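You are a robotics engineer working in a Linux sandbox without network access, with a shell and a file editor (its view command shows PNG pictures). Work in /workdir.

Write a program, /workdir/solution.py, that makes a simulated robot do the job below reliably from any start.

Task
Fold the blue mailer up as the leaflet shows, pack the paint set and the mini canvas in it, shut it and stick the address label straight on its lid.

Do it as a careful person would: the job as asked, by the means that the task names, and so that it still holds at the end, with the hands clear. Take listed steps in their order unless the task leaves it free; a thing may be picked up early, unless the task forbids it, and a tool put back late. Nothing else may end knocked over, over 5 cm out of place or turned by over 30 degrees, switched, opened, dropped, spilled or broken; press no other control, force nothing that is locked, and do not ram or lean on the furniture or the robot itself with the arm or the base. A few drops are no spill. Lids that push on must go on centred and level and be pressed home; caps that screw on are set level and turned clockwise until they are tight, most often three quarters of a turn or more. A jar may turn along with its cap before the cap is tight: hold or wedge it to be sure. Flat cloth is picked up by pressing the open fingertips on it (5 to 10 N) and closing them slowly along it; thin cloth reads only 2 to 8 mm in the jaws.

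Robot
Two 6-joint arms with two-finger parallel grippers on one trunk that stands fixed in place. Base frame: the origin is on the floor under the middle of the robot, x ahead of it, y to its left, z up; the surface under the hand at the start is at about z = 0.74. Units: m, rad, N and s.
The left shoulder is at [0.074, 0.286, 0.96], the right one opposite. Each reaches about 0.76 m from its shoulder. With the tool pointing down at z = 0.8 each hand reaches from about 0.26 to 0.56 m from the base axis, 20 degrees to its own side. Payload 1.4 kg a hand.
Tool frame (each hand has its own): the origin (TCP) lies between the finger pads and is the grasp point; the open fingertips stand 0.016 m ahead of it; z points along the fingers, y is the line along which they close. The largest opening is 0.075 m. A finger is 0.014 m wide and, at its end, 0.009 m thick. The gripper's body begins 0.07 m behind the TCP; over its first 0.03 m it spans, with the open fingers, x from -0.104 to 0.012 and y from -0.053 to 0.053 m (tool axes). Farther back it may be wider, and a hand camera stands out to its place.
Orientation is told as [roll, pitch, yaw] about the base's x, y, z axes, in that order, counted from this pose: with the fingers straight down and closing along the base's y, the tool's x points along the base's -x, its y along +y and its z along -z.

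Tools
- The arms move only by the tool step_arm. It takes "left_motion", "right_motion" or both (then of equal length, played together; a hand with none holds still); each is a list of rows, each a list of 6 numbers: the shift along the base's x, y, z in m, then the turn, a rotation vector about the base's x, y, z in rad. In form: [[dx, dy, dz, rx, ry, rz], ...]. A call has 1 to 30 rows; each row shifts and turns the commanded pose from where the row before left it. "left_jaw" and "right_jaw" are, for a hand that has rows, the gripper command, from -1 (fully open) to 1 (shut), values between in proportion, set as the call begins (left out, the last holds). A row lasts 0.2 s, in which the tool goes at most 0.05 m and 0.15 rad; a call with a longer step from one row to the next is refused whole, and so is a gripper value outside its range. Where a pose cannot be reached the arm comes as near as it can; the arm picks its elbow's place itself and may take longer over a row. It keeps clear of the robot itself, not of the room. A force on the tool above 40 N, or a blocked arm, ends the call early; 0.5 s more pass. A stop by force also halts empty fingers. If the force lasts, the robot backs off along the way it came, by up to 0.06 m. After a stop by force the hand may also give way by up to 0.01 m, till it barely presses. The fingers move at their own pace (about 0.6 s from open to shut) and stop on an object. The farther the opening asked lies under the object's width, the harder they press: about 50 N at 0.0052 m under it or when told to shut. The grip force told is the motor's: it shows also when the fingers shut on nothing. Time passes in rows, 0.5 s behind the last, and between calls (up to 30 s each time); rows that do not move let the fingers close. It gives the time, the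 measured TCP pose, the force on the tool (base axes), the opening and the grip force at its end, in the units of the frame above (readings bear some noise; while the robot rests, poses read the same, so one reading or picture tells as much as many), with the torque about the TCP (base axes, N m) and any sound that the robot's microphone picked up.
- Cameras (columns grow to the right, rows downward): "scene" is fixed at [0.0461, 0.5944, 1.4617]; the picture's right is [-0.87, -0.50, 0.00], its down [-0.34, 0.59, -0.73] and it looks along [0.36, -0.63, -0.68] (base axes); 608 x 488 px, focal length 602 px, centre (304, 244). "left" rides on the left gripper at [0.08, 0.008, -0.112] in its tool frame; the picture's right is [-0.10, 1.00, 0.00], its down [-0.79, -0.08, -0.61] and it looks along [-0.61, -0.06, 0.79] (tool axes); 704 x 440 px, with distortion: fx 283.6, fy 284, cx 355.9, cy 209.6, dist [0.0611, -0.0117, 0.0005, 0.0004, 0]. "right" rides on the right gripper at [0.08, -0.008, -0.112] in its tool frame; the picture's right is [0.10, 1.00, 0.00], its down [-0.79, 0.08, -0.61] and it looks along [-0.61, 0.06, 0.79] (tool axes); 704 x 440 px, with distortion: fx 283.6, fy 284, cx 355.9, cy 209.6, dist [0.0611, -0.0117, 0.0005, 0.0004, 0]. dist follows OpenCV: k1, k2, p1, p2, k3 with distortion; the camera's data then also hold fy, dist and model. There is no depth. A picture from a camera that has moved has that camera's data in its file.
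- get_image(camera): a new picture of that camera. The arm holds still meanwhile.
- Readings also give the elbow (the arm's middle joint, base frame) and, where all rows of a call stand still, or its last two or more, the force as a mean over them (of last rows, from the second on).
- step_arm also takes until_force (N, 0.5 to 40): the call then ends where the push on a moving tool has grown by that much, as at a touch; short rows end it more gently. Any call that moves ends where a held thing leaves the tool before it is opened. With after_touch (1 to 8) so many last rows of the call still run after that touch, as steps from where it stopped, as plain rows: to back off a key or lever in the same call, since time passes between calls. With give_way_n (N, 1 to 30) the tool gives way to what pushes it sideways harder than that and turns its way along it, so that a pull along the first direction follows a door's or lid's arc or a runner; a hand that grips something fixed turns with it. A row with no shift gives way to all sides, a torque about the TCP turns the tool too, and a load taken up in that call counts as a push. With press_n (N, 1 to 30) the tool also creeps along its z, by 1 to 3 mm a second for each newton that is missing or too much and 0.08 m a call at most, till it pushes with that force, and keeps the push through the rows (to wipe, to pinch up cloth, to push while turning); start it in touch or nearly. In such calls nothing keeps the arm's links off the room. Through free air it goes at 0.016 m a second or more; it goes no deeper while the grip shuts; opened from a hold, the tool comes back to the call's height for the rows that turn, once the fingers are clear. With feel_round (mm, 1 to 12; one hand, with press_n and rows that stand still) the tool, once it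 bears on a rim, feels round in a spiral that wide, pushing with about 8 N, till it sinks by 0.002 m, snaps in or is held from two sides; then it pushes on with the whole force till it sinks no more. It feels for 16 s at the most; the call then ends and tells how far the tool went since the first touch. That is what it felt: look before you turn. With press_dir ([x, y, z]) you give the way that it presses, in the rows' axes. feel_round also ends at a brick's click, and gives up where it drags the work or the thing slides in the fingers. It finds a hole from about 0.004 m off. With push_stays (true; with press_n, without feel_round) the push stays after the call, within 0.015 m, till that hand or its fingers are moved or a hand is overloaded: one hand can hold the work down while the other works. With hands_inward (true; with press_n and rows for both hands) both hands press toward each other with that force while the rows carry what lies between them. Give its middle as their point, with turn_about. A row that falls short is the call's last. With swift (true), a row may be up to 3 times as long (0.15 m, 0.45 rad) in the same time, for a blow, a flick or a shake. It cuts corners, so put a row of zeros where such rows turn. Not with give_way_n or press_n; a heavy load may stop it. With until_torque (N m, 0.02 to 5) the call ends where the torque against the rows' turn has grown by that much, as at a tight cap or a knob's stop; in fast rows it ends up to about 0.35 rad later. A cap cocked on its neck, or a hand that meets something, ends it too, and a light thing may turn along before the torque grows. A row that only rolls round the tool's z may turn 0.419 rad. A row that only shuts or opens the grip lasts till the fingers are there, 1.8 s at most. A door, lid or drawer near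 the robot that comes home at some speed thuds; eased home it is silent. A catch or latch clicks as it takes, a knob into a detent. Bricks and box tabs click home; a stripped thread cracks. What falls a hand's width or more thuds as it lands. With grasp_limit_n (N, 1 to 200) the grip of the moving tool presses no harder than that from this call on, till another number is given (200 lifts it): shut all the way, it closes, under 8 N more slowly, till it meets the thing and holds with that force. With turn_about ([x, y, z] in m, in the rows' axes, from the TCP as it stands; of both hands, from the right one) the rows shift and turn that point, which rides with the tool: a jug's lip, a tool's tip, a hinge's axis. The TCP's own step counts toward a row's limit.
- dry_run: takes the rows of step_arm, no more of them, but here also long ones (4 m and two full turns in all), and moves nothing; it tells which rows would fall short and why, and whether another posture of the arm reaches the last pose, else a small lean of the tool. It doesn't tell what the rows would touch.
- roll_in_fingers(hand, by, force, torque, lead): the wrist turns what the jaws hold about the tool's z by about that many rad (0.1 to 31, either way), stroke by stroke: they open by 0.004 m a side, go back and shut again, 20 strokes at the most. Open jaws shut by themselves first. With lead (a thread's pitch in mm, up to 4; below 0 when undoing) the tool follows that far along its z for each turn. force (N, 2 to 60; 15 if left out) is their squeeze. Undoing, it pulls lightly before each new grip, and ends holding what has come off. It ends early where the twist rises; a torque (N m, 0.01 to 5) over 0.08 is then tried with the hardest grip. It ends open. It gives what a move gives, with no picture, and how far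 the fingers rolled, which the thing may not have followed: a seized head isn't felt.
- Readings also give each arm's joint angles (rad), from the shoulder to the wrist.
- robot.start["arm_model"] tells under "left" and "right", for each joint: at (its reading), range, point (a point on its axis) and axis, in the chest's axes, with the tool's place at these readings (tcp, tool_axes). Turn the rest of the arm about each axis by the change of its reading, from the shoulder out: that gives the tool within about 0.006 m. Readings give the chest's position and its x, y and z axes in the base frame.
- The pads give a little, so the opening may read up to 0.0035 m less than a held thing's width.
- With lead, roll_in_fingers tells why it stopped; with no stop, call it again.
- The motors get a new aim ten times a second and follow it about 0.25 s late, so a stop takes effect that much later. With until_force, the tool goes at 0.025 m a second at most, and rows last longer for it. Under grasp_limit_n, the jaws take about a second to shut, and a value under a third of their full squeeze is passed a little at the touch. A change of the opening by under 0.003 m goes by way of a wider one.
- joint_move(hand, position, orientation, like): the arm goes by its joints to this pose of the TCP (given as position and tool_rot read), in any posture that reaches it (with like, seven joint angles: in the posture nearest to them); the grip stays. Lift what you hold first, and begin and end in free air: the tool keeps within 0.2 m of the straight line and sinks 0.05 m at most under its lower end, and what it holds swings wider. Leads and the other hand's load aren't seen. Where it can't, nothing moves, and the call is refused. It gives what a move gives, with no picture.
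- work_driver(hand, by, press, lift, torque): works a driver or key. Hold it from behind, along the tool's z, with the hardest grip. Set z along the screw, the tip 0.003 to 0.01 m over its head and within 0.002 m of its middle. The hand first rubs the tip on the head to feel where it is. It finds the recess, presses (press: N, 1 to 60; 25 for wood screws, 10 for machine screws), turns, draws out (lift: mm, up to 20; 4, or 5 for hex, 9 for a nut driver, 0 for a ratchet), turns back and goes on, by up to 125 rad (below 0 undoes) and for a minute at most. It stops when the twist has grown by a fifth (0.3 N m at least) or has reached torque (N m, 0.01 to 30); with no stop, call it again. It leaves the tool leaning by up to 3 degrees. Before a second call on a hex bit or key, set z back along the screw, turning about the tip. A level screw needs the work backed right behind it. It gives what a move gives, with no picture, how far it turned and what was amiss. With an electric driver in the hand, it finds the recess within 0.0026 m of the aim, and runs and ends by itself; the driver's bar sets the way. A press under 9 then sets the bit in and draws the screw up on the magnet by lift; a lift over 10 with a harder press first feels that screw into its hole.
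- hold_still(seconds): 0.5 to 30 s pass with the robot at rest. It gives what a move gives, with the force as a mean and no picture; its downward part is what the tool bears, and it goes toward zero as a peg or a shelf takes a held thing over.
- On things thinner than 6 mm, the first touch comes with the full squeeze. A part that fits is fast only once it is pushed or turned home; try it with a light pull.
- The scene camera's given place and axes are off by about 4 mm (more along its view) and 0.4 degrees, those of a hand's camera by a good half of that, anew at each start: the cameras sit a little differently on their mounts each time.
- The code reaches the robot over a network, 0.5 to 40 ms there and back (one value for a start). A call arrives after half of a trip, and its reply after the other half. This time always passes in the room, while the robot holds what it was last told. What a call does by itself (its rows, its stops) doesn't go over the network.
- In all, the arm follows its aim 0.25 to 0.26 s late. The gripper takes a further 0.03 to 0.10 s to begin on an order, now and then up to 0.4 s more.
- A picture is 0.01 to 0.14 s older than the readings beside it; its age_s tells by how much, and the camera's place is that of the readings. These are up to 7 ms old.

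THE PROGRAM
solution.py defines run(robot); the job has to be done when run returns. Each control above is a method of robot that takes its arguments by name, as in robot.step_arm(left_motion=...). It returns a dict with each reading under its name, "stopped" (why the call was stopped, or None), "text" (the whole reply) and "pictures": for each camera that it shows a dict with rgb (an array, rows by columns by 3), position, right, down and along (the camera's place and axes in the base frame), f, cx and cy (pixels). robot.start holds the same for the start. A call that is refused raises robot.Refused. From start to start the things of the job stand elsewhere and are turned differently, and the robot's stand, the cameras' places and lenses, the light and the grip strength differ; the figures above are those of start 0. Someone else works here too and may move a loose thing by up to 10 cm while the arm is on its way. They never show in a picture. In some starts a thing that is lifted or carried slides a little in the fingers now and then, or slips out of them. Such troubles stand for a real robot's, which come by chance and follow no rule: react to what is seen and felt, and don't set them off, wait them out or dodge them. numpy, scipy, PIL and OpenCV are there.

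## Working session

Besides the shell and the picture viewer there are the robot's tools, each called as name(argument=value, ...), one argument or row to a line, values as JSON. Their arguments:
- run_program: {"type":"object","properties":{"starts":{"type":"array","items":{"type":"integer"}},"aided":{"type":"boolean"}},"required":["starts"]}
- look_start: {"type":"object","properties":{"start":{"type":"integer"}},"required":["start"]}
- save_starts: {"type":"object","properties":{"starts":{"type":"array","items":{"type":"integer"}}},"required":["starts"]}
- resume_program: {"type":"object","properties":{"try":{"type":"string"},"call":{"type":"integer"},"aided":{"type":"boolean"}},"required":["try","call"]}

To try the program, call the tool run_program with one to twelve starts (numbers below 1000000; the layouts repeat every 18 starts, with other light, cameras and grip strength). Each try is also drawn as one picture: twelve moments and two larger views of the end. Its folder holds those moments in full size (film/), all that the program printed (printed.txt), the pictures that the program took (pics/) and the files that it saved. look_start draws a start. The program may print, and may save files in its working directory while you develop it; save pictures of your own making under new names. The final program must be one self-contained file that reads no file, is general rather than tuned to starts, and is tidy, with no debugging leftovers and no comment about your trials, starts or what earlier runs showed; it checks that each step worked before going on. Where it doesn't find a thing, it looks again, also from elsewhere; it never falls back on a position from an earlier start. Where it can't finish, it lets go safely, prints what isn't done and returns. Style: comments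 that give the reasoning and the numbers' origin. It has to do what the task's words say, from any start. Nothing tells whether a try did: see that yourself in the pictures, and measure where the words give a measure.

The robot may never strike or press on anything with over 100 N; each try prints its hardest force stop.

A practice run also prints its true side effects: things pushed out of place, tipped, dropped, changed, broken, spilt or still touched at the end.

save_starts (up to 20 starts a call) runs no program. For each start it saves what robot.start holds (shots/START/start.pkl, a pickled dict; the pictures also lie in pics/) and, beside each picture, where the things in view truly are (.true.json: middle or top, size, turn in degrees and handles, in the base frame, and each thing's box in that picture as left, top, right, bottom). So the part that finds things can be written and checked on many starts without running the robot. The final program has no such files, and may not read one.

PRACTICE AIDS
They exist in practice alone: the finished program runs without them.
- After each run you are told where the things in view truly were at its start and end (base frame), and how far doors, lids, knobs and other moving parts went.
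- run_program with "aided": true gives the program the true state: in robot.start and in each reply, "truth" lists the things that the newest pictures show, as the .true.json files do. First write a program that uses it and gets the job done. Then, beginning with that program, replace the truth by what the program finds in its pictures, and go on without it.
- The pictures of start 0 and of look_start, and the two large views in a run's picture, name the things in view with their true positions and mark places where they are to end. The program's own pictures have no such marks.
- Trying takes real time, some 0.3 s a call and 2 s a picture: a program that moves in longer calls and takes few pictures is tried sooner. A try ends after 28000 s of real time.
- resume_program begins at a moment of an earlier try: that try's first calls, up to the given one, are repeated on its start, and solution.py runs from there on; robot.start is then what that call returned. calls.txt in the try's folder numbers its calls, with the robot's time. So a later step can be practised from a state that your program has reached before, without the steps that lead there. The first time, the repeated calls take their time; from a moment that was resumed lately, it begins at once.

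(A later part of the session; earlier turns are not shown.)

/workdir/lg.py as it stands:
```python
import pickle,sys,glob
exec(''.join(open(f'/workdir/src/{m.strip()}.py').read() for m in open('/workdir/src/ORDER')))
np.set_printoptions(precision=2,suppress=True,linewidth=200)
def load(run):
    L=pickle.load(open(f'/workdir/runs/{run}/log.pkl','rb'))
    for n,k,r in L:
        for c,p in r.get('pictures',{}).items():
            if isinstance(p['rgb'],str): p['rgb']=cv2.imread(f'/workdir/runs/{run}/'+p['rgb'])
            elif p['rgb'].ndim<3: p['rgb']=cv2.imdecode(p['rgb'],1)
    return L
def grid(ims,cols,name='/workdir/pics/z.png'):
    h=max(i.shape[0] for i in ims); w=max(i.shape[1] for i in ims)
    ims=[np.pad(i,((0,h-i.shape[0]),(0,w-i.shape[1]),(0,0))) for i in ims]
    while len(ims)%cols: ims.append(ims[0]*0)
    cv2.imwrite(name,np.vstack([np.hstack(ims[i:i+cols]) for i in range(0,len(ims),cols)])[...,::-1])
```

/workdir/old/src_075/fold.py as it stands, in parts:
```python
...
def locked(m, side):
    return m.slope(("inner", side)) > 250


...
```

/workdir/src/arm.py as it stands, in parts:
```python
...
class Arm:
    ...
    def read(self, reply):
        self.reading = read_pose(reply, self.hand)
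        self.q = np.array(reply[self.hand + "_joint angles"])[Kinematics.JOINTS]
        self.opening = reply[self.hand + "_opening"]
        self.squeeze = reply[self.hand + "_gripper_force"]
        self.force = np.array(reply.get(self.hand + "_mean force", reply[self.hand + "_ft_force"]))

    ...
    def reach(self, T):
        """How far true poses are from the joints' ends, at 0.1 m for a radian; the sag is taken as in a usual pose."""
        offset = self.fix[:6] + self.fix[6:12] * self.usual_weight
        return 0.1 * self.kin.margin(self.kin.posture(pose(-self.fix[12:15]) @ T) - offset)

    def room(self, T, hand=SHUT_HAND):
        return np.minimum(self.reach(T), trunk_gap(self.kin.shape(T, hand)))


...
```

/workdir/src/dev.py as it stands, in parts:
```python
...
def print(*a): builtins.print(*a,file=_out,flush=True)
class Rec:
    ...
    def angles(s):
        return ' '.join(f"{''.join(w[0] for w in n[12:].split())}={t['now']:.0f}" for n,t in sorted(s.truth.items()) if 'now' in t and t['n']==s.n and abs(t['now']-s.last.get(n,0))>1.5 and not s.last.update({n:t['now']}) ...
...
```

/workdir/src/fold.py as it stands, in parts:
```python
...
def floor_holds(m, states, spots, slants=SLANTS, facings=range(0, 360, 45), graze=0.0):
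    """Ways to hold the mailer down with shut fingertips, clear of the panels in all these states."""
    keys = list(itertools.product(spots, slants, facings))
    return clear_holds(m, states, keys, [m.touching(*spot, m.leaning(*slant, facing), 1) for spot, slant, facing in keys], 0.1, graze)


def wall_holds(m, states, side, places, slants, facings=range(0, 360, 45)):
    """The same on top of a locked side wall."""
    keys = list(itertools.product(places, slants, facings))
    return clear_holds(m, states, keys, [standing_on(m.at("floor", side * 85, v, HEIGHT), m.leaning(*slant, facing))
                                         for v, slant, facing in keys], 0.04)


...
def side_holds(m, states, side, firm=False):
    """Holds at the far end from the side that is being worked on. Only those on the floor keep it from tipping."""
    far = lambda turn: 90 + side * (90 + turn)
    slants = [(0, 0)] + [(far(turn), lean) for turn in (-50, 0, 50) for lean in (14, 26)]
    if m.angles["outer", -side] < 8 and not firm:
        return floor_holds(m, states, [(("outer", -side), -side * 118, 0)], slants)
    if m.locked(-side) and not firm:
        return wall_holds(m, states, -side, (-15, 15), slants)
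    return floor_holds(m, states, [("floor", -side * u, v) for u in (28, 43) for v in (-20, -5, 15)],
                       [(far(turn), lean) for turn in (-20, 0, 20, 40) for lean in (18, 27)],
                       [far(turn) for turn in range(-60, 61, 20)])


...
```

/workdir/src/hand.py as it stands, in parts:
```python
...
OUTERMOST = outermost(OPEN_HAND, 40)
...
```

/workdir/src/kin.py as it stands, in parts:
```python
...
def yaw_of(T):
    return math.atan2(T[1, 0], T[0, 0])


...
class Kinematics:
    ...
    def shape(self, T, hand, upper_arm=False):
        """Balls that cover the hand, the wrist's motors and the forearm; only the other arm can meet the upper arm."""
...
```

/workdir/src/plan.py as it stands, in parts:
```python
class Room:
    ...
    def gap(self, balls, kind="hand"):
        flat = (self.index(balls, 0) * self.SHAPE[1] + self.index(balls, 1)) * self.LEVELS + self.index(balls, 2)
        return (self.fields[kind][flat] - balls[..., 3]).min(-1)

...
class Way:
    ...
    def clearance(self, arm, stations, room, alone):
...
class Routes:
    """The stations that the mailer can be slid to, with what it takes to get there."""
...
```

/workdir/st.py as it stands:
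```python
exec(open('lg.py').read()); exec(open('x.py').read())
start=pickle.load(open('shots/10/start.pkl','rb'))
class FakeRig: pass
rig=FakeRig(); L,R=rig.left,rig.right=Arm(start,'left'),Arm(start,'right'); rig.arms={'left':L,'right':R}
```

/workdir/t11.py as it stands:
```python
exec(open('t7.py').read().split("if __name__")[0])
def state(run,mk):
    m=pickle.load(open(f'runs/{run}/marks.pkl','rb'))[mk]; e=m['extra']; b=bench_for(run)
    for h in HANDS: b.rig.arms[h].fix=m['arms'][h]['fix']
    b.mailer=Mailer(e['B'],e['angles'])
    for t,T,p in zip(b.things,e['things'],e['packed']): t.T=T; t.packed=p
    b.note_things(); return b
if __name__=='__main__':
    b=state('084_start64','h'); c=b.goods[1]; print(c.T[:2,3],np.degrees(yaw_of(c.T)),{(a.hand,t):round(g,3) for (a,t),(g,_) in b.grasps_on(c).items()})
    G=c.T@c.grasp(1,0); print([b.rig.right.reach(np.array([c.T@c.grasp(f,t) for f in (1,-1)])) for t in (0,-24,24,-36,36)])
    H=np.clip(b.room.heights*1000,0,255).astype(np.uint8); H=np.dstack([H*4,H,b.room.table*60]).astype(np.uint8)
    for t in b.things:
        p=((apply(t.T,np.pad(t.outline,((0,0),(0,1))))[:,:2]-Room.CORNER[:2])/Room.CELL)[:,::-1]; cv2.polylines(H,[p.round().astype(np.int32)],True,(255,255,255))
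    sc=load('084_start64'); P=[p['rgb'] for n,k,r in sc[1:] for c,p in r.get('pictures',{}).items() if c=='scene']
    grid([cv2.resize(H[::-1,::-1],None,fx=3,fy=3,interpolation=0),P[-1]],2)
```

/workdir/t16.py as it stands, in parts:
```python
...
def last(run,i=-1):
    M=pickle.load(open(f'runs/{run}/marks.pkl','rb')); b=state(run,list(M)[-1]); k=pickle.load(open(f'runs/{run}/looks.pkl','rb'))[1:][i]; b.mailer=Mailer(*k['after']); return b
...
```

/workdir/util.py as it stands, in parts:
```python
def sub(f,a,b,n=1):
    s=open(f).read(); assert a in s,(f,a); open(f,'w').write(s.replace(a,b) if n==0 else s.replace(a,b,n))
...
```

```bash
cd /workdir && cat src/arm.py src/survey.py
```

```text
class Trouble(Exception):
    """A step that didn't work."""


class Arm:
    """One arm: its readings, its command, and the calibration that turns readings into true poses."""
    # Calibration: joint offsets, sag per N m of weight, shift and tilt of the shoulder, camera mount.
    SPREAD = np.r_[np.radians([2, 2, 2, 3, 2, 2]), np.radians([0.001, 0.06, 0.1, 0.25, 0.25, 0.5]),
                   0.015, 0.008, 0.008, np.radians([0.3, 0.7]), [0.002] * 3, np.radians([0.25] * 3)]
    USUAL = np.r_[np.zeros(6), np.radians([0, 0.02, 0.03, 0.45, 0.4, 0.5]), np.zeros(11)]
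    STIFFNESS = np.array([150, 250, 120, 20, 10, 12.0])   # N m a radian, from pressing on the table

    def __init__(self, start, hand):
        self.hand = hand
        self.side = 1 if hand == "left" else -1
        self.kin = Kinematics(start, hand)
        self.fix = self.USUAL.copy()
        self.command = read_pose(start, hand)
        self.read(start)
        self.mount = inv(self.reading) @ Camera(start["pictures"][hand]).T
        self.aim = self.now()
        self.load = np.zeros((0, 4))   # balls round what the hand carries, in tool axes
        self.retreat = None            # while it holds the mailer down: the way back
        self.usual_weight = self.weight(self.kin.posture(pose([0.38, 0.1 * self.side, 0.78], DOWN)))[1]

    def read(self, reply):
        self.reading = read_pose(reply, self.hand)
        self.q = np.array(reply[self.hand + "_joint angles"])[Kinematics.JOINTS]
        self.opening = reply[self.hand + "_opening"]
        self.squeeze = reply[self.hand + "_gripper_force"]
        self.force = np.array(reply.get(self.hand + "_mean force", reply[self.hand + "_ft_force"]))

    def weight(self, q):
        """The tool's pose by the readings and the torque of the arm's own weight at each joint."""
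        T, p, a = self.kin.forward(q)
        # Rough masses: their scale is absorbed by the fitted sag.
        masses = np.array([0, 1.4, 1.0, 0.45, 0.4, 0.7])
        centres = np.array([p[0], (p[1] + p[2]) / 2, (p[2] + p[3]) / 2, p[4], p[5], apply(T, [-0.04, 0, -0.09])])
        beyond = np.cumsum(masses[::-1])[::-1]
        moment = np.cumsum((masses[:, None] * centres)[::-1], 0)[::-1] - beyond[:, None] * p
        return T, 9.81 * (moment[:, 0] * a[:, 1] - moment[:, 1] * a[:, 0])

    def correction(self, q, fix=None, weight=None):
        """The true tool pose is this times the pose that is read at q."""
        fix = self.fix if fix is None else fix
        T, torque = self.weight(q) if weight is None else weight
        bent = self.kin.forward(q + fix[:6] + fix[6:12] * torque)[0]
        shoulder = self.kin.points[0]
        tilt = rot([fix[15], fix[16], 0])
        return pose(shoulder - tilt @ shoulder + fix[12:15], tilt) @ bent @ inv(T)

    def lens(self, fix=None):
        fix = self.fix if fix is None else fix
        return self.mount @ pose(fix[17:20], rot(fix[20:23]))

    def now(self):
        return self.correction(self.q) @ self.reading

    def solve(self, target):
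        """The command and the joint angles that give a true pose."""
        q = self.kin.posture(target)
        q = self.q if np.isnan(q).any() else q
        for _ in range(3):
            command = inv(self.correction(q)) @ target
            found = self.kin.posture(command)
            q = q if np.isnan(found).any() else found
        return command, found

    def commanded(self, poses):
        """About the commands for some true poses near each other. It is by these that the robot keeps its arms apart."""
        q = self.kin.posture(poses[len(poses) // 2])
        return inv(self.correction(self.q if np.isnan(q).any() else q)) @ poses

    def loaded(self, T, force, at=None, torque=0):
        """Where to aim so that the hand stands at T while it pushes at a point (its tips) and twists so hard."""
        q = self.solve(T)[1]
        if np.isnan(q).any():
            return T
        free, J = self.kin.jacobian(q)
        wrench = np.r_[force, cross((tip_of(T) if at is None else at) - T[:3, 3], force) + torque]
        bent = self.kin.forward(q + J.T @ wrench / self.STIFFNESS)[0]
        return pose(T[:3, 3] + bent[:3, 3] - free[:3, 3], bent[:3, :3] @ free[:3, :3].T @ T[:3, :3])

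    def reach(self, T):
        """How far true poses are from the joints' ends, at 0.1 m for a radian; the sag is taken as in a usual pose."""
        offset = self.fix[:6] + self.fix[6:12] * self.usual_weight
        return 0.1 * self.kin.margin(self.kin.posture(pose(-self.fix[12:15]) @ T) - offset)

    def room(self, T, hand=SHUT_HAND):
        return np.minimum(self.reach(T), trunk_gap(self.kin.shape(T, hand)))


class Rig:
    """Both arms, moved along lists of true poses."""

    def __init__(self, robot):
        self.robot = robot
        self.arms = {h: Arm(robot.start, h) for h in HANDS}
        self.left, self.right = self.arms["left"], self.arms["right"]
        self.reply, self.clicks = robot.start, 0
        self.scene = Camera(robot.start["pictures"]["scene"]).T

    def take(self, reply):
        self.reply = reply
        self.clicks += "click" in reply["text"]
        for arm in self.arms.values():
            arm.read(reply)
        return reply

    def play(self, paths, jaws=None, again=1, **options):
        """Each path is a list of true poses, one a row.

        The jolt of jaws that close under load can pass for an overload; the rows are taken up again so many times.
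        """
        count = max(len(p) for p in paths.values())
        paths = {arm: list(path) + [path[-1]] * (count - len(path)) for arm, path in paths.items()}
        commands = {arm: [] for arm in paths}
        for arm, path in paths.items():
            for target in path:
                command, found = arm.solve(target)
                if arm.kin.margin(found) < -0.04:
                    raise Trouble(f"the {arm.hand} hand can't reach {np.round(target[:3, 3], 3)}")
                commands[arm].append(command)
        first = 0
        while first < count:
            last = min(first + 24, count)
            ahead = {arm: commands[arm][first:last] for arm in paths}
            # After a stop the first step may be a long one.
            lead = math.ceil(max(rows_between(arm.command, ahead[arm][0], 1) for arm in paths) / 1.05)
            arguments = {arm.hand + "_jaw": jaw(w) for arm, w in (jaws or {}).items()}
            for arm in paths:
                poses = [between(arm.command, ahead[arm][0], k / lead) for k in range(lead)] or [arm.command]
                poses += ahead[arm]
                arguments[arm.hand + "_motion"] = [
                    np.r_[B[:3, 3] - A[:3, 3], rotvec(B[:3, :3] @ A[:3, :3].T)].tolist() for A, B in zip(poses, poses[1:])]
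            try:
                reply = self.take(self.robot.step_arm(**arguments, **options))
            except self.robot.Refused as refusal:
                raise Trouble(str(refusal)) from None
            for arm in paths:
                arm.command, arm.aim = commands[arm][last - 1], paths[arm][last - 1]
            stop = reply["stopped"]
            if stop:
                pushes = self.after_stop(paths)
                if "left the tool" not in stop:
                    debug('  stop', again, stop[:75])
                    again -= 1
                    if again < 0 or max(np.linalg.norm(arm.force) for arm in paths) > 15:
                        raise Trouble(stop)
                if pushes:
                    self.play(pushes)
                last = first + max(0, int(re.search(r"row (\d+)", stop)[1]) - max(lead, 1))
            elif "out of reach" in reply["text"]:
                for arm in paths:
                    self.anchor(arm)
                raise Trouble(next(line for line in reply["text"].splitlines() if "out of reach" in line))
            first = last

    def move(self, goals, speed=0.2, jaws=None, **options):
        """Straight through each hand's list of poses; both hands keep in step."""
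        goals = {a: g if isinstance(g, list) else [g] for a, g in goals.items()}
        paths = {arm: [] for arm in goals}
        last = {arm: arm.aim for arm in goals}
        for k in range(max(len(g) for g in goals.values())):
            ends = {arm: g[min(k, len(g) - 1)] for arm, g in goals.items()}
            count = max(1, math.ceil(max(rows_between(last[arm], ends[arm], speed) for arm in goals)))
            for arm in goals:
                paths[arm] += [between(last[arm], ends[arm], (i + 1) / count) for i in range(count)]
            last = ends
        self.play(paths, jaws, **options)

    def grip(self, widths, **options):
        self.play({arm: [arm.aim] * 3 for arm in widths}, widths, **options)

    def wait(self, seconds):
        parts = math.ceil(seconds / 30)
        for _ in range(parts):
            if self.take(self.robot.hold_still(seconds=seconds / parts))["stopped"] and (pushes := self.after_stop(())):
                self.play(pushes)

    def after_stop(self, moving):
        """A stop drops the commands of both hands. Gives the rows with which a holding hand takes its push up again."""
        pushes = {arm: [arm.aim] * 2 for arm in self.arms.values() if arm.retreat and arm not in moving}
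        for arm in self.arms.values():
            self.anchor(arm)
        return pushes

    def anchor(self, arm):
        """Makes the command known again by sending the arm to where it is."""
        arm.command, arm.aim = arm.reading, arm.now()
        angles = Rotation.from_matrix(arm.command[:3, :3] @ DOWN).as_euler("xyz")
        with contextlib.suppress(self.robot.Refused):
            self.take(self.robot.joint_move(hand=arm.hand, position=arm.command[:3, 3].tolist(),
                                            orientation=angles.tolist(), like=np.insert(arm.q, 2, 0).tolist()))

    def settle(self, arm):
        """In free air the hand follows its command; if it hasn't, the robot has cut the command short unannounced."""
        if np.linalg.norm(arm.reading[:3, 3] - arm.command[:3, 3]) > 0.008:
            debug('settle', (arm.reading - arm.command)[:3, 3] * 1000)
            aim = arm.aim
            self.anchor(arm)
            self.move({arm: aim}, speed=0.1)

    def insist(self, arm, T):
        """Under load the soft joints leave the fingertips short of T, so the aim is moved on by what is missing."""
        for _ in range(2):
            missing = tip_of(T) - tip_of(arm.now())
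            if np.linalg.norm(missing) > 0.002:
                self.move({arm: shifted(arm.aim, np.clip(missing, -0.008, 0.008))}, speed=0.05)

    def look(self, name):
        """A picture with the calibrated pose of its camera."""
        camera = Camera(self.robot.get_image(camera=name)["pictures"][name])
        if name in self.arms:
            arm = self.arms[name]
            camera.arm, camera.q, camera.reading = arm, arm.q, arm.reading
            camera.T = arm.now() @ arm.lens()
        else:
            camera.T = self.scene
        for arm in self.arms.values():
            parts = [placed(arm.now(), part) for part in hand_parts(arm.opening)]
            for part in parts[:3] if arm is camera.arm else parts + [arm.kin.shape(arm.now(), SHUT_HAND)[-6:]]:
                camera.hide(part)
        return camera


def jaw(width):
    return float(np.clip(1 - 2 * width / 0.075, -1, 1))


def rows_between(A, B, speed):
    """Rows from A to B; a row lasts 0.2 s and may hold 0.05 m and 0.15 rad."""
    shift = np.linalg.norm(B[:3, 3] - A[:3, 3])
    turn = np.linalg.norm(rotvec(B[:3, :3] @ A[:3, :3].T))
    return max(shift / min(0.2 * speed, 0.045), turn / min(0.135, 2 * speed))


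def parking(arm, eye):
    """Above everything that stands on the table, and as far back as it takes to leave the fixed camera's view free."""
    rays = np.array([unit([x, y, TABLE] - eye) for x in np.linspace(0.25, 0.5, 6) for y in np.linspace(-0.25, 0.2, 10)])

    def hides(T):
        balls = arm.kin.shape(T, OPEN_HAND)
        near = np.linalg.norm(np.cross(rays[:, None], balls[:, :3] - eye), axis=-1) < balls[:, 3] + 0.02
        return max(near.any(1).mean(), 0.1)

    return min((pose([x, arm.side * y, 0.98], DOWN) for x, y in ((0.25, 0.42), (0.15, 0.52), (0.08, 0.54))), key=hides)


def overviews(arm):
    """Poses from which the hand's camera sees the things on the arm's own side and in the middle."""
    return [pose([0.36, arm.side * y, z], attitude(arm, yaw)) for y, z, yaw in ((0.33, 0.96, -40), (0.2, 0.96, 40), (0.05, 0.98, 0))]


def attitude(arm, yaw=0, outward=0, back=0):
    """Tool axes: turned inward by yaw, the wrist then leaning to its own side and to the robot (degrees)."""
    lean = np.radians([-arm.side * outward, -back, 0])
    return rot(lean) @ rot(np.radians(-arm.side * yaw) * EZ) @ DOWN


# The attitudes span those in which the hands later work; every other one is taken from higher up.
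SURVEY_ATTITUDES = [(0, 0, 0), (0, 25, -15), (0, 45, 0), (-45, 35, 0), (-70, 15, 10), (-45, 0, 0), (0, -20, 10),
                    (0, 0, 35), (45, 30, 25), (85, 0, 30), (90, 35, 0), (90, 0, 0), (45, 15, -20), (40, 0, 0)]


def survey_pose(arm, lens, blank, axes, clearance):
    """The pose in this attitude from which the hand's camera sees most of the blank's rim."""
    height = TABLE + clearance - (OPEN_HAND[:, :3] @ axes.T)[:, 2].min()
    rim = apply(blank, RIM[::4])
    # The leaflet stands just behind the blank.
    farthest = max(0.50, rim[:, 0].max())
    options = []
    for x, y in itertools.product(np.arange(0.22, 0.47, 0.03), np.arange(-0.08, 0.27, 0.03)):
        T = pose([x, arm.side * y, height], axes)
        shape = placed(T, OPEN_HAND)
        if shape[:, 0].max() < farthest and trunk_gap(shape) > 0.04:
            pixels = lens.project(rim, T @ arm.mount)
            # The gripper hides the picture's lower half; a view from nearer the middle is sharper.
            seen = lens.inside(pixels, 15) & (pixels[:, 1] < 250)
            options.append((-seen.mean() + 0.5 * np.linalg.norm(T[:2, 3] - rim[:, :2].mean(0)), x, y, T))
    for *_, T in sorted(options)[:25]:
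        if arm.kin.margin(arm.kin.posture(T)) > 0.08:
            return T
    return None


def fit_calibration(rig, sightings, blank):
    """Both arms' calibrations and the blank's pose, from camera poses that were seen against the blank."""
    arms = list(rig.arms.values())
    size = len(Arm.SPREAD)
    weights = {id(c): c.arm.weight(c.q) for c, _, _ in sightings if c.arm}
    whiten = [np.linalg.inv(np.linalg.cholesky(covariance)) for _, _, covariance in sightings]

    def unpack(z):
        fixes = {arm: Arm.USUAL + Arm.SPREAD * z[3 + k * size:3 + (k + 1) * size] for k, arm in enumerate(arms)}
        return on_table(*(np.r_[blank[:2, 3], yaw_of(blank)] + 0.05 * z[:3])), fixes

    def errors(z):
        place, fixes = unpack(z)
        out = [z]
        for (camera, seen, _), W in zip(sightings, whiten):
            arm, T = camera.arm, camera.given
            if arm:
                T = arm.correction(camera.q, fixes[arm], weights[id(camera)]) @ camera.reading @ arm.lens(fixes[arm])
            d = inv(place @ seen) @ T
            out.append(W @ np.r_[d[:3, 3], cv2.Rodrigues(d[:3, :3])[0].ravel()])
        return np.concatenate(out)

    z, left_over, _ = least_squares(errors, np.zeros(3 + 2 * size), 1e-3, 4.0, 3)
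    place, fixes = unpack(z)
    for arm in arms:
        command = arm.solve(arm.aim)[0]
        arm.fix = fixes[arm]
        arm.aim = arm.correction(arm.q) @ command
    return place, left_over[len(z):].reshape(-1, 6)


def calibrate(bench):
    """Finds the flat blank and uses it as the target on which both arms are calibrated. Gives it and all the views."""
    rig, arms = bench.rig, bench.arms
    start = [Camera(p) for p in rig.robot.start["pictures"].values()]
    bench.park()
    views = [rig.look(name) for name in ("scene",) + HANDS]
    blank, quality = find_blank(start + views)
    if quality < 0.5:
        raise Trouble("the flat mailer isn't to be seen")
    for arm in arms:
        lens = Camera(rig.robot.start["pictures"][arm.hand])
        poses = overviews(arm)[:2]
        # 0.1 m clears the label feeder, the tallest thing near the blank.
        poses += [survey_pose(arm, lens, blank, attitude(arm, *angles), 0.15 - 0.05 * (k % 4 > 0))
                  for k, angles in enumerate(SURVEY_ATTITUDES)]
        for T in poses:
            if T is not None:
                with contextlib.suppress(Trouble):
                    bench.travel(arm, T)
                    views.append(rig.look(arm.hand))
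        bench.park(arm)
    sightings = []
    for camera in views:
        found = locate_camera(camera, blank, 0.12 if camera.arm else 0.02)
        if found:
            # How far the scene camera's given pose may be off.
            given = np.diag([0.004, 0.004, 0.008, 0.007, 0.007, 0.007]) ** 2 * (camera.arm is None)
            sightings.append((camera, found[0], found[1] + given))
    blank, errors = fit_calibration(rig, sightings, blank)
    for camera in views[1:]:
        camera.T = camera.arm.correction(camera.q) @ camera.reading @ camera.arm.lens()
    for camera, seen, _ in sightings:
        camera.T = blank @ seen
    debug('calibration', len(sightings), len(views), np.sqrt((errors ** 2).mean(0)))
    return blank, views
```

```bash
cd /workdir && export OMP_NUM_THREADS=1 OPENBLAS_NUM_THREADS=1 && echo "rig.scene=pose([0.0461,0.5944,1.4617])" >> st.py && timeout 560 python3 t16.py
```

```text
085_start71 [ 0.36 -0.  ] {'front': 90, 'lid': 0, 'tuck': 64, ('front ear', 1): 71, ('back ear', 1): 1, ('wing', 1): 97, ('top', 1): 49, ('inner', 1): 40, ('front ear', -1): -41, ('back ear', -1): 1, ('wing', -1): 88, ('top', -1): 50, ('inner', -1): 40}
turn a front ear in ways 13 holds [0] stations 5822 space 1000 work 28 hold [-1000] value>T 0 best [-1000. -1000. -1000.] hg  t 1
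085_start72 [ 0.37 -0.08] {'front': 89, 'back': 0, 'tuck': 64, ('front ear', 1): 68, ('back ear', 1): 1, ('wing', 1): 96, ('top', 1): 50, ('inner', 1): 38, ('front ear', -1): -40, ('back ear', -1): 1, ('wing', -1): 98, ('outer', -1): 0, ('top', -1): 50, ('inner', -1): 36}
turn a front ear in ways 14 holds [0] stations 13390 space 90 work 28 hold [-1000] value>T 0 best [-1000. -1000. -1000.] hg  t 2
085_start73 [ 0.38 -0.06] {'front': 88, 'back': 88, 'lid': -53, 'tuck': 20, ('front ear', 1): 85, ('back ear', 1): -45, ('wing', 1): 88, ('outer', 1): 0, ('top', 1): 49, ('inner', 1): 38, ('front ear', -1): 82, ('back ear', -1): 70, ('wing', -1): 88, ('outer', -1): 1, ('top', -1): 58, ('inner', -1): 26}
turn a back ear in ways 3 holds [0] stations 12554 space 103 work 26 hold [-1000] value>T 0 best [-1000. -1000. -1000.] hg  t 1
085_start65 [ 0.46 -0.16] {'front': 89, 'back': 90, 'lid': 14, 'tuck': 101, ('front ear', 1): 89, ('back ear', 1): 89, ('wing', 1): 88, ('outer', 1): 90, ('top', 1): 88, ('inner', 1): 91, ('front ear', -1): 89, ('back ear', -1): 89, ('wing', -1): 74, ('outer', -1): 90, ('top', -1): 95, ('inner', -1): 84}Traceback (most recent call last):
  File "/workdir/t16.py", line 13, in <module>
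    if not s.done(m,0): diag(b,s)
                        ~~~~^^^^^
  File "/workdir/t16.py", line 7, in diag
    print(step.name,'ways',len(c.ways),'holds',[len(d) for d in c.duties],'stations',len(ok),'space %.0f work %.0f'%(c.space.max()*1e3,c.work.max()*1e3),'hold',[round(h.max()*1e3) for h in c.holding],'value>T',(c.value>TIGHT).sum(),'best',np.sort(v)[::-1][[0,5,20]]*1e3,'hg',max([g.max() for g in c.hand_gaps.values()],default=0).round(3) if c.hand_gaps else '','t',round(time.time()-t))
                                                                                                                                                                                                                                               ~~~~~~~~~~~~~~~~^^^^^^^^^^
IndexError: index 5 is out of bounds for axis 0 with size 1
```

```bash
cd /workdir && export OMP_NUM_THREADS=1 OPENBLAS_NUM_THREADS=1 && cat util.py && cat src/hand.py | head -70 && python3 - <<'E'
from util import *
sub('src/fold.py','''    if m.angles["outer", -side] < 8 and not firm:
        return floor_holds(m, states, [(("outer", -side), -side * 118, 0)], slants)
    if m.locked(-side) and not firm:
        return wall_holds(m, states, -side, (-15, 15), slants)
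    return floor_holds(m, states, [("floor", -side * u, v) for u in (28, 43) for v in (-20, -5, 15)],
                       [(far(turn), lean) for turn in (-20, 0, 20, 40) for lean in (18, 27)],
                       [far(turn) for turn in range(-60, 61, 20)])
''','''    holds = []
    if m.angles["outer", -side] < 8 and not firm:
        # The standing flap and the ears leave little room there; they yield to the fingers' taper.
        for graze, places in ((0, (0,)), (0.003, (-25, 25))):
            if len(holds) < 8:
                holds += floor_holds(m, states, [(("outer", -side), -side * 116, v) for v in places], slants, graze=graze)
    elif m.locked(-side) and not firm:
        holds = wall_holds(m, states, -side, (-15, 15), slants)
    for graze in (0, 0.003):
        if len(holds) < 8:
            holds += floor_holds(m, states, [("floor", -side * u, v) for u in (28, 43) for v in (-20, -5, 15)],
                                 [(far(turn), lean) for turn in (-20, 0, 20, 40) for lean in (18, 27)],
                                 [far(turn) for turn in range(-60, 61, 20)], graze)
    return holds
''')
sub('t16.py',"np.sort(v)[::-1][[0,5,20]]","np.sort(v)[::-1][np.minimum([0,5,20],len(v)-1)]")
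E
timeout 560 python3 t16.py
```

```text
def sub(f,a,b,n=1):
    s=open(f).read(); assert a in s,(f,a); open(f,'w').write(s.replace(a,b) if n==0 else s.replace(a,b,n))
def cut(f,a,b,new=''):
    s=open(f).read(); i=s.index(a); j=s.index(b,i) if b else len(s); open(f,'w').write(s[:i]+new+s[j:])


TIP = 0.0135   # from the TCP to where the fingertips touch


def tool(tip, along, across):
    """The tool pose that has its fingertips at tip, points along one direction and closes across another."""
    z = unit(along)
    y = unit(across - z * (np.asarray(across, float) @ z))
    return pose(np.asarray(tip, float) - TIP * z, np.c_[np.cross(y, z), y, z])


def tip_of(T):
    return apply(T, [0, 0, TIP])


def with_tip(tip, axes):
    return pose(np.asarray(tip, float) - TIP * axes[:, 2], axes)


def hand_parts(opening):
    """Balls (x, y, z, radius) that cover each finger, the gripper's body, the wrist and the camera; tool axes."""
    # A finger is a triangle, flat on the tool's +x side and sloping away on the other: x, z and its thickness.
    edge = [(0.005, TIP - 0.002, 0.004), (-0.004, TIP - 0.002, 0.004), (-0.053, -0.039, 0.016),
            (-0.083, -0.048, 0.02), (-0.083, -0.06, 0.02), (0.005, -0.06, 0.02)]
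    rim = np.vstack([np.linspace(a, b, n, endpoint=False)
                     for a, b, n in zip(edge, edge[1:] + edge[:1], (1, 7, 2, 1, 4, 7))])
    rim = np.vstack([rim, [(-0.01, -0.012, 0.009), (-0.012, -0.034, 0.014), (-0.028, -0.034, 0.014)]])
    fingers = [[(x, side * (opening / 2 + 0.002 + out * thick), z, 0.002) for x, z, thick in rim for out in (0, 1)]
               for side in (-1, 1)]
    body = [(*p, 0.007) for p in itertools.product(np.linspace(-0.086, 0, 5), np.linspace(-0.045, 0.045, 6),
                                                   (-0.068, -0.09))]
    wrist = [(-0.046, 0, z, 0.03) for z in (-0.115, -0.14, -0.165)]
    stalk = [(x, 0, -0.128, 0.007) for x in np.arange(-0.01, 0.08, 0.015)]
    return [np.array(part) for part in fingers + [body, wrist, stalk + [(0.088, 0, -0.121, 0.017)]]]


def hand_shape(opening):
    return np.vstack(hand_parts(opening))


SHUT_HAND = hand_shape(0.0)
AJAR_HAND = hand_shape(0.03)
OPEN_HAND = hand_shape(0.075)


def outermost(hand, count):
    """Some of the balls, far apart: enough to keep a hand off large things."""
    picked = [len(hand) - 1]
    while len(picked) < count:
        picked.append(cdist(hand[:, :3], hand[picked, :3]).min(1).argmax())
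    return picked


OUTERMOST = outermost(OPEN_HAND, 40)


def upper(hand, beyond):
    """The hand without its fingertips."""
    return hand[hand[:, 2] < TIP - beyond]


def placed(T, balls):
    """Balls carried to one pose or to many."""
    centres = balls[:, :3] @ np.swapaxes(T[..., :3, :3], -1, -2) + T[..., None, :3, 3]
    return np.concatenate([centres, np.broadcast_to(balls[:, 3:], centres.shape[:-1] + (1,))], -1)


def box_distance(points, T, half):
    """Distance of each point from a box; below 0 inside."""
085_start71 [ 0.36 -0.  ] {'front': 90, 'lid': 0, 'tuck': 64, ('front ear', 1): 71, ('back ear', 1): 1, ('wing', 1): 97, ('top', 1): 49, ('inner', 1): 40, ('front ear', -1): -41, ('back ear', -1): 1, ('wing', -1): 88, ('top', -1): 50, ('inner', -1): 40}
turn a front ear in ways 13 holds [20] stations 5822 space 1000 work 28 hold [28] value>T 501 best [24.79 24.79 24.79] hg 0.076 t 2
085_start72 [ 0.37 -0.08] {'front': 89, 'back': 0, 'tuck': 64, ('front ear', 1): 68, ('back ear', 1): 1, ('wing', 1): 96, ('top', 1): 50, ('inner', 1): 38, ('front ear', -1): -40, ('back ear', -1): 1, ('wing', -1): 98, ('outer', -1): 0, ('top', -1): 50, ('inner', -1): 36}
turn a front ear in ways 14 holds [19] stations 13390 space 90 work 28 hold [28] value>T 433 best [25.61 25.61 24.86] hg 0.076 t 3
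085_start73 [ 0.38 -0.06] {'front': 88, 'back': 88, 'lid': -53, 'tuck': 20, ('front ear', 1): 85, ('back ear', 1): -45, ('wing', 1): 88, ('outer', 1): 0, ('top', 1): 49, ('inner', 1): 38, ('front ear', -1): 82, ('back ear', -1): 70, ('wing', -1): 88, ('outer', -1): 1, ('top', -1): 58, ('inner', -1): 26}
turn a back ear in ways 3 holds [56] stations 12554 space 103 work 26 hold [28] value>T 90 best [26.   25.3  23.94] hg 0.064 t 2
085_start65 [ 0.46 -0.16] {'front': 89, 'back': 90, 'lid': 14, 'tuck': 101, ('front ear', 1): 89, ('back ear', 1): 89, ('wing', 1): 88, ('outer', 1): 90, ('top', 1): 88, ('inner', 1): 91, ('front ear', -1): 89, ('back ear', -1): 89, ('wing', -1): 74, ('outer', -1): 90, ('top', -1): 95, ('inner', -1): 84}
shut the lid ways 18 holds [41] stations 1 space 75 work 1 hold [-1000] value>T 0 best [-1000. -1000. -1000.] hg  t 1
shut the lid ways 18 holds [41] stations 1 space 75 work 1 hold [-1000] value>T 0 best [-1000. -1000. -1000.] hg  t 4
085_start67 [ 0.48 -0.04] {'front': 88, 'back': 83, 'lid': -60, 'tuck': 67, ('front ear', 1): 89, ('back ear', 1): 89, ('wing', 1): 95, ('outer', 1): 90, ('top', 1): 81, ('inner', 1): 98, ('front ear', -1): 89, ('back ear', -1): 89, ('wing', -1): 88, ('outer', -1): 90, ('top', -1): 87, ('inner', -1): 93}
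shut the lid ways 18 holds [97] stations 1 space 160 work 3 hold [-1000] value>T 0 best [-1000. -1000. -1000.] hg  t 2
shut the lid ways 18 holds [97] stations 1 space 160 work 3 hold [-1000] value>T 0 best [-1000. -1000. -1000.] hg  t 5
```

```bash
cd /workdir && export OMP_NUM_THREADS=1 OPENBLAS_NUM_THREADS=1 && cat o f; tail -12 runs/085_start67/out.txt | cut -c1-220; echo; tail -22 runs/085_start65/out.txt | cut -c1-220; cat > t17.py <<'E'
exec(open("t16.py").read().rsplit("if __name"+"__",1)[0])
for run in ('085_start65','085_start67'):
    b=last(run); m=b.mailer; print(run,np.degrees(yaw_of(m.T)))
    R=Routes(b); print(len(R.stations),R.gap[R.first])
    for arm,way in R.grasps:
        T=m.T@way.poses
        print(arm.hand,way.how,round(way.cost,4),way.clearance(arm,m.T[None],b.room,True)*1000, arm.reach(T)*1000, b.room.gap(arm.kin.shape(T,way.shape[OUTERMOST]),arm.hand)*1000)
E
python3 t17.py
```

```text
#!/bin/bash
n=$(ls runs|tail -1|cut -c1-3); for d in runs/${1:-$n}_*; do echo "## $d"; sed 's/np.float64//g; s/\(\.[0-9][0-9][0-9]\)[0-9]\{5,\}/\1/g; s/  */ /g' $d/out.txt | grep -v '^ *[~^]*$'; done
#!/bin/bash
# f PATTERN [NNN]: filtered log
./o $2 | grep -E "^## |Trouble:|Error|$1" | sed 's/ \[-*0\.[0-9]*, -*0\.[0-9]*\] -*[0-9]*\.0//; s/the force on the tool passed its limit//; s/runs\///' | cut -c1-${W:-140}
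    finish(b)
    ~~~~~~^^^
  File "solution.py", line 2652, in finish
    b.do([Shut(labels)]); keep(b,'i')
    ~~~~^^^^^^^^^^^^^^^^
  File "solution.py", line 1512, in do
    step, (arm, way, holder, *holds) = self.arrange(steps)
                                       ~~~~~~~~~~~~^^^^^^^
  File "solution.py", line 1492, in arrange
    raise Trouble("there is no room to " + steps[0].name)
<run_path>.Trouble: there is no room to shut the lid


   open [91.3, 21.3, 110.7, 74.3, 88.2, 89.1] [-8. 74.] [-5.  8.  3.] 75 0 [ 14. -38.]  
   home 4 [91.3, 16.8, 111.5, 74.4, 88.2, 89.1] [-3. 67.] [-4. -4. 29.] 75 0 [ 14. -38.]  
   home 10 [91.3, 16.5, 111.5, 74.4, 88.2, 89.1] [-2. 63.] [-1. -2. 32.] 75 0 [ 14. -38.]  
   free [91.3, 13.6, 101.4, 74.4, 88.2, 89.1] [-11. 110.] [-1.  1. -3.] 75 0 [ 14. -38.] 1 
   look liw=84 l=14 tf=101 [0.465, -0.16] 80.0   
Traceback (most recent call last):
  File "solution.py", line 2555, in run
    try: main(rec)
         ~~~~^^^^^
  File "solution.py", line 2662, in main
    finish(b)
    ~~~~~~^^^
  File "solution.py", line 2652, in finish
    b.do([Shut(labels)]); keep(b,'i')
    ~~~~^^^^^^^^^^^^^^^^
  File "solution.py", line 1512, in do
    step, (arm, way, holder, *holds) = self.arrange(steps)
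                                       ~~~~~~~~~~~~^^^^^^^
  File "solution.py", line 1492, in arrange
    raise Trouble("there is no room to " + steps[0].name)
<run_path>.Trouble: there is no room to shut the lid

085_start65 80.40175967508763
24208 0.05630802735686302
085_start67 100.09661965398253
28985 0.1493823081254959
left ('front', np.float64(0.028400000000000005)) 0.002 [-100.] [-100. -100.] [133.92 116.11]
left ('front', np.float64(0.028400000000000005)) 0.002 [-100.] [-100. -100.] [127.39 109.45]
left ('front', np.float64(0.028400000000000005)) 0.002 [-100.] [-100.   -16.9] [131.59 116.11]
left ('front', np.float64(0.028400000000000005)) 0.002 [-100.] [-100. -100.] [134.06 116.26]
left (('outer', 1), np.float64(0.029599999999999994)) 0.0 [-32.34] [-32.34 -32.04] [144.25 141.26]
left (('outer', 1), np.float64(0.029599999999999994)) 0.0 [2.19] [ 2.19 20.9 ] [138.77 122.79]
left (('outer', -1), np.float64(0.029500000000000002)) 0.0 [-100.] [-100. -100.] [134.47 116.26]
left (('outer', -1), np.float64(0.029500000000000002)) 0.0 [-100.] [-100. -100.] [142.32 127.33]
right ('front', np.float64(0.028400000000000005)) 0.002 [-100.] [-100. -100.] [124.96 109.45]
right ('front', np.float64(0.028400000000000005)) 0.002 [-100.] [-100. -100.] [112.43  96.93]
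right ('front', np.float64(0.028400000000000005)) 0.002 [-100.] [-100. -100.] [131.59 115.04]
right ('front', np.float64(0.028400000000000005)) 0.002 [-100.] [-100. -100.] [118.52 102.99]
right (('outer', 1), np.float64(0.029599999999999994)) 0.0 [-52.85] [-52.85 -53.17] [156.73 141.26]
right (('outer', 1), np.float64(0.029599999999999994)) 0.0 [-100.] [-100. -100.] [139.17 117.92]
right (('outer', -1), np.float64(0.029500000000000002)) 0.0 [-100.] [-100.    -0.2] [117.92  98.98]
right (('outer', -1), np.float64(0.029500000000000002)) 0.0 [-90.11] [-90.11 -89.68] [142.32 127.33]
```

```bash
cd /workdir && grep -E "^(station|--|==|!!|   look|   find|aside)" runs/085_start67/out.txt | tail -22 | sed 's/np.float64//g; s/\(\.[0-9][0-9][0-9]\)[0-9]\{5,\}/\1/g' | cut -c1-170; echo; grep -A40 "mark h" runs/085_start65/out.txt | sed 's/np.float64//g; s/\(\.[0-9][0-9][0-9]\)[0-9]\{5,\}/\1/g'| cut -c1-170 | head -24; grep -A40 "mark h" runs/085_start74/out.txt | sed 's/np.float64//g; s/\(\.[0-9][0-9][0-9]\)[0-9]\{5,\}/\1/g'| cut -c1-170 | head -34
```

```text
== mark d 514
-- roll a side wall over right (16, -1, 7) (('floor', 43, 15), (20, 18), 60)
   look  [0.466, -0.044] 101.0   
   look fw=88 lbe=89 lfe=89 liw=97 low=90 lwt=82 [0.467, -0.042] 101.0   
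-- roll a side wall over left (16, 1, -7) (('floor', -28, -20), (180, 27), 180)
!! the left hand can't reach [0.43 0.07 0.86]
   look riw=33 row=29 [0.467, -0.042] 101.0   
-- roll a side wall over left (26, 1, 0) (-15, (130, 14), 0)
   look rbe=89 rfe=89 riw=98 row=90 rwt=81 [0.476, -0.044] 101.0   
== mark f 611
-- bend the tuck flap left (25, 1, -15) ((-1, -35), (145, 28), 135)
   look l=-59 tf=67 [0.477, -0.042] 102.0   
== mark g 626
-- pack the paint set right (1, -36)
   find paint set [0.34, -0.204, 0.749] -138.0 0 True  [-129.98  167.69    0.  ]
   find paint set [0.474, -0.043, 0.752] -78.0 0 True packed [-0.35  3.14  0.  ]
   look  [0.476, -0.042] 101.0   
-- pack the canvas right (-1, 12)
   find canvas [0.392, -0.323, 0.748] -79.0 0 True  [-259.81  136.07    0.  ]
   find canvas [0.472, -0.045, 0.769] 100.0 0 True packed [-2.18  4.5   0.  ]
   look bw=83 [0.474, -0.042] 100.0   
== mark h 653

== mark h 851
  t 1262 cpu 73
station [ 0.34 -0.07] 28 [15.79] 36.878
   look llw=77 [0.338, -0.077] 28.0   
-- shut the lid right (-25, 1, -15) ((1, 25), (35, 28), 225)
!! right hand out of reach, approached as far as the arm can: row 12 (row 12: the arm would meet the other arm; short by 0.017 m and 0.052 rad)
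   look  [0.337, -0.078] 29.0   
station [ 0.36 -0.06] 44 [15.79] 28.146
   look lwt=92 [0.363, -0.065] 44.0   
station [ 0.36 -0.05] 44 [15.79] 26.0
   look l=-61 [0.359, -0.056] 44.0   
-- shut the lid right (-25, 1, -15) ((1, -25), (35, 28), 135)
!! right hand out of reach, approached as far as the arm can: row 10 (row 10: the arm would meet the other arm; short by 0.005 m and 0.0 rad)
   look l=-46 [0.36, -0.059] 46.0   
station [ 0.37 -0.09] 54 [15.79] 27.732
   look llw=74 l=-60 [0.372, -0.09] 53.0   
station [ 0.38 -0.1 ] 53 [15.79] 26.414
   look  [0.385, -0.106] 53.0   
-- shut the lid right (-25, 1, -15) ((1, -25), (35, 28), 90)
   over [86.4, 21.5, 80.6, 74.3, 88.2, 89.2] [ 10. 108.] [-3.  3. 14.] 75 1 [ -5. -13.]  
   insist [86.4, 21.8, 86.6, 74.1, 88.2, 89.2] [  9. 105.] [-7.  9.  5.] 75 0 [ -5. -14.]  
   tuck 136 None 53 [ 0.82 -4.68  0.23] [91.3, 21.3, 118.4, 74.3, 88.2, 89.2] [  0. 106.] [ 2. -1.  3.] 53 2 [-10. -29.]  
   tuck 137 98 42 [ 3.16 -0.86  0.37] [91.3, 16.7, 139.8, 74.4, 88.2, 89.2] [  3. 105.] [ 4. -2.  1.] 42 2 [-10. -30.]  
   tuck 138 118 34 [ 1.55 -0.43 -0.17] [91.3, 17.2, 149.9, 74.4, 88.2, 89.2] [  3. 103.] [ 5. -4. -0.] 34 1 [-10. -31.]  
== mark h 703
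  t 1033 cpu 55
station [0.41 0.04] 125 [15.79] 26.732
   look  [0.407, 0.043] 125.0   
-- shut the lid left (25, -1, 15) ((-1, -25), (145, 28), 90)
   over [84.9, 52.4, 76.9, 88.8, 92.8, 88.4] [ -7. 106.] [-1.  0.  3.] 74 0 [1. 0.]  
   insist [84.9, 47.5, 76.8, 88.8, 92.8, 88.4] [  5. 103.] [3. 1. 0.] 74 0 [1. 0.]  
   tuck 136 None 50 [0.91 0.01 0.4 ] [84.9, 43.9, 82.7, 88.8, 92.8, 88.4] [  5. 106.] [-4. -0.  1.] 50 1 [ 1. -1.]  
   tuck 137 98 42 [-0.14 -1.66  0.79] [84.9, 47.5, 94.5, 88.8, 92.8, 88.4] [  2. 105.] [-1. -2.  3.] 42 0 [ 1. -1.]  
   tuck 138 118 34 [-0.21  0.34 -0.34] [84.9, 51.9, 121.0, 88.8, 92.8, 88.4] [  4. 103.] [-2. -7.  2.] 34 2 [1. 0.]  
   tuck 148 118 34 [-0.06  1.36  0.38] [84.9, 56.5, 121.2, 88.9, 92.8, 88.4] [-2. 95.] [4. 1. 3.] 34 1 [1. 0.]  
   tuck 158 116 35 [ 0.22  1.47 -0.37] [84.9, 67.1, 121.2, 88.9, 92.8, 88.4] [-7. 85.] [4. 3. 2.] 34 2 [1. 1.]  
   open [84.9, 71.7, 102.0, 89.0, 92.8, 87.6] [-4. 79.] [-5. -1.  1.] 47 1 [1. 0.]  
   open [84.9, 75.2, 100.4, 89.0, 92.8, 87.6] [-4. 74.] [5. 6. 2.] 75 0 [1. 0.]  
   home 4 [84.9, 91.5, 88.2, 89.1, 92.8, 87.6] [-4. 59.] [-2. -3. 17.] 75 0 [1. 0.]  
   home 10 [84.9, 91.5, 88.1, 89.1, 92.8, 87.6] [-3. 56.] [-1. -0. 26.] 75 0 [1. 0.]  
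   free [84.9, 89.8, 89.7, 89.1, 92.8, 87.6] [-13. 108.] [-0. -0. -2.] 75 0 [1. 0.]  
   look fw=88 liw=95 lwt=84 l=90 tf=90 [0.406, 0.044] 125.0   
== mark i 739
  t 1106 cpu 68
-- stick the label on right (0, 1, 35) (None, ((360.0), 30), 90)
   was [2.4  0.25] -0.579
   find label [0.471, 0.217, 0.815] -59.0 0 True  [ 104.43 -152.47    0.  ]
   above [ 16.96   3.25 145.64] [ 4.  4. -2.] 0.3 [ 17. -16. 131.] 179.0 38 [0.85, 0.893] 0 bw=91 
   laid [19.14 24.33 78.3 ] [-1.  0.  3.] 0.3 [18.  1. 74.] 0.0 20 [0.801, 0.827] 0  
   pinned [17.87 26.6  74.48] [1. 0. 0.] 0.3 [17.  4. 71.] 0.0 24 [0.798, 0.823] 0 l=92 
   back [18.44 60.79 77.13] [ 2.  1. -3.] 9.1 [17.  7. 62.] 0.0 9 [0.798, 0.807] 0  
   free [ 18.08  59.53 128.5 ] [ 1.  0. -3.] 9.1 [15.  6. 62.] 0.0 1 [0.801, 0.802] 0  
   look  [0.407, 0.042] 125.0   
-- press the label down left 90
   smooth [ 17.65   1.5  109.59] [ 6. -3. -1.] 9.9 [18.  6. 61.] 0.0 1 [0.8, 0.802] 0  
   look  [0.406, 0.042] 125.0   
== mark j 778
  t 1170 cpu 72
```

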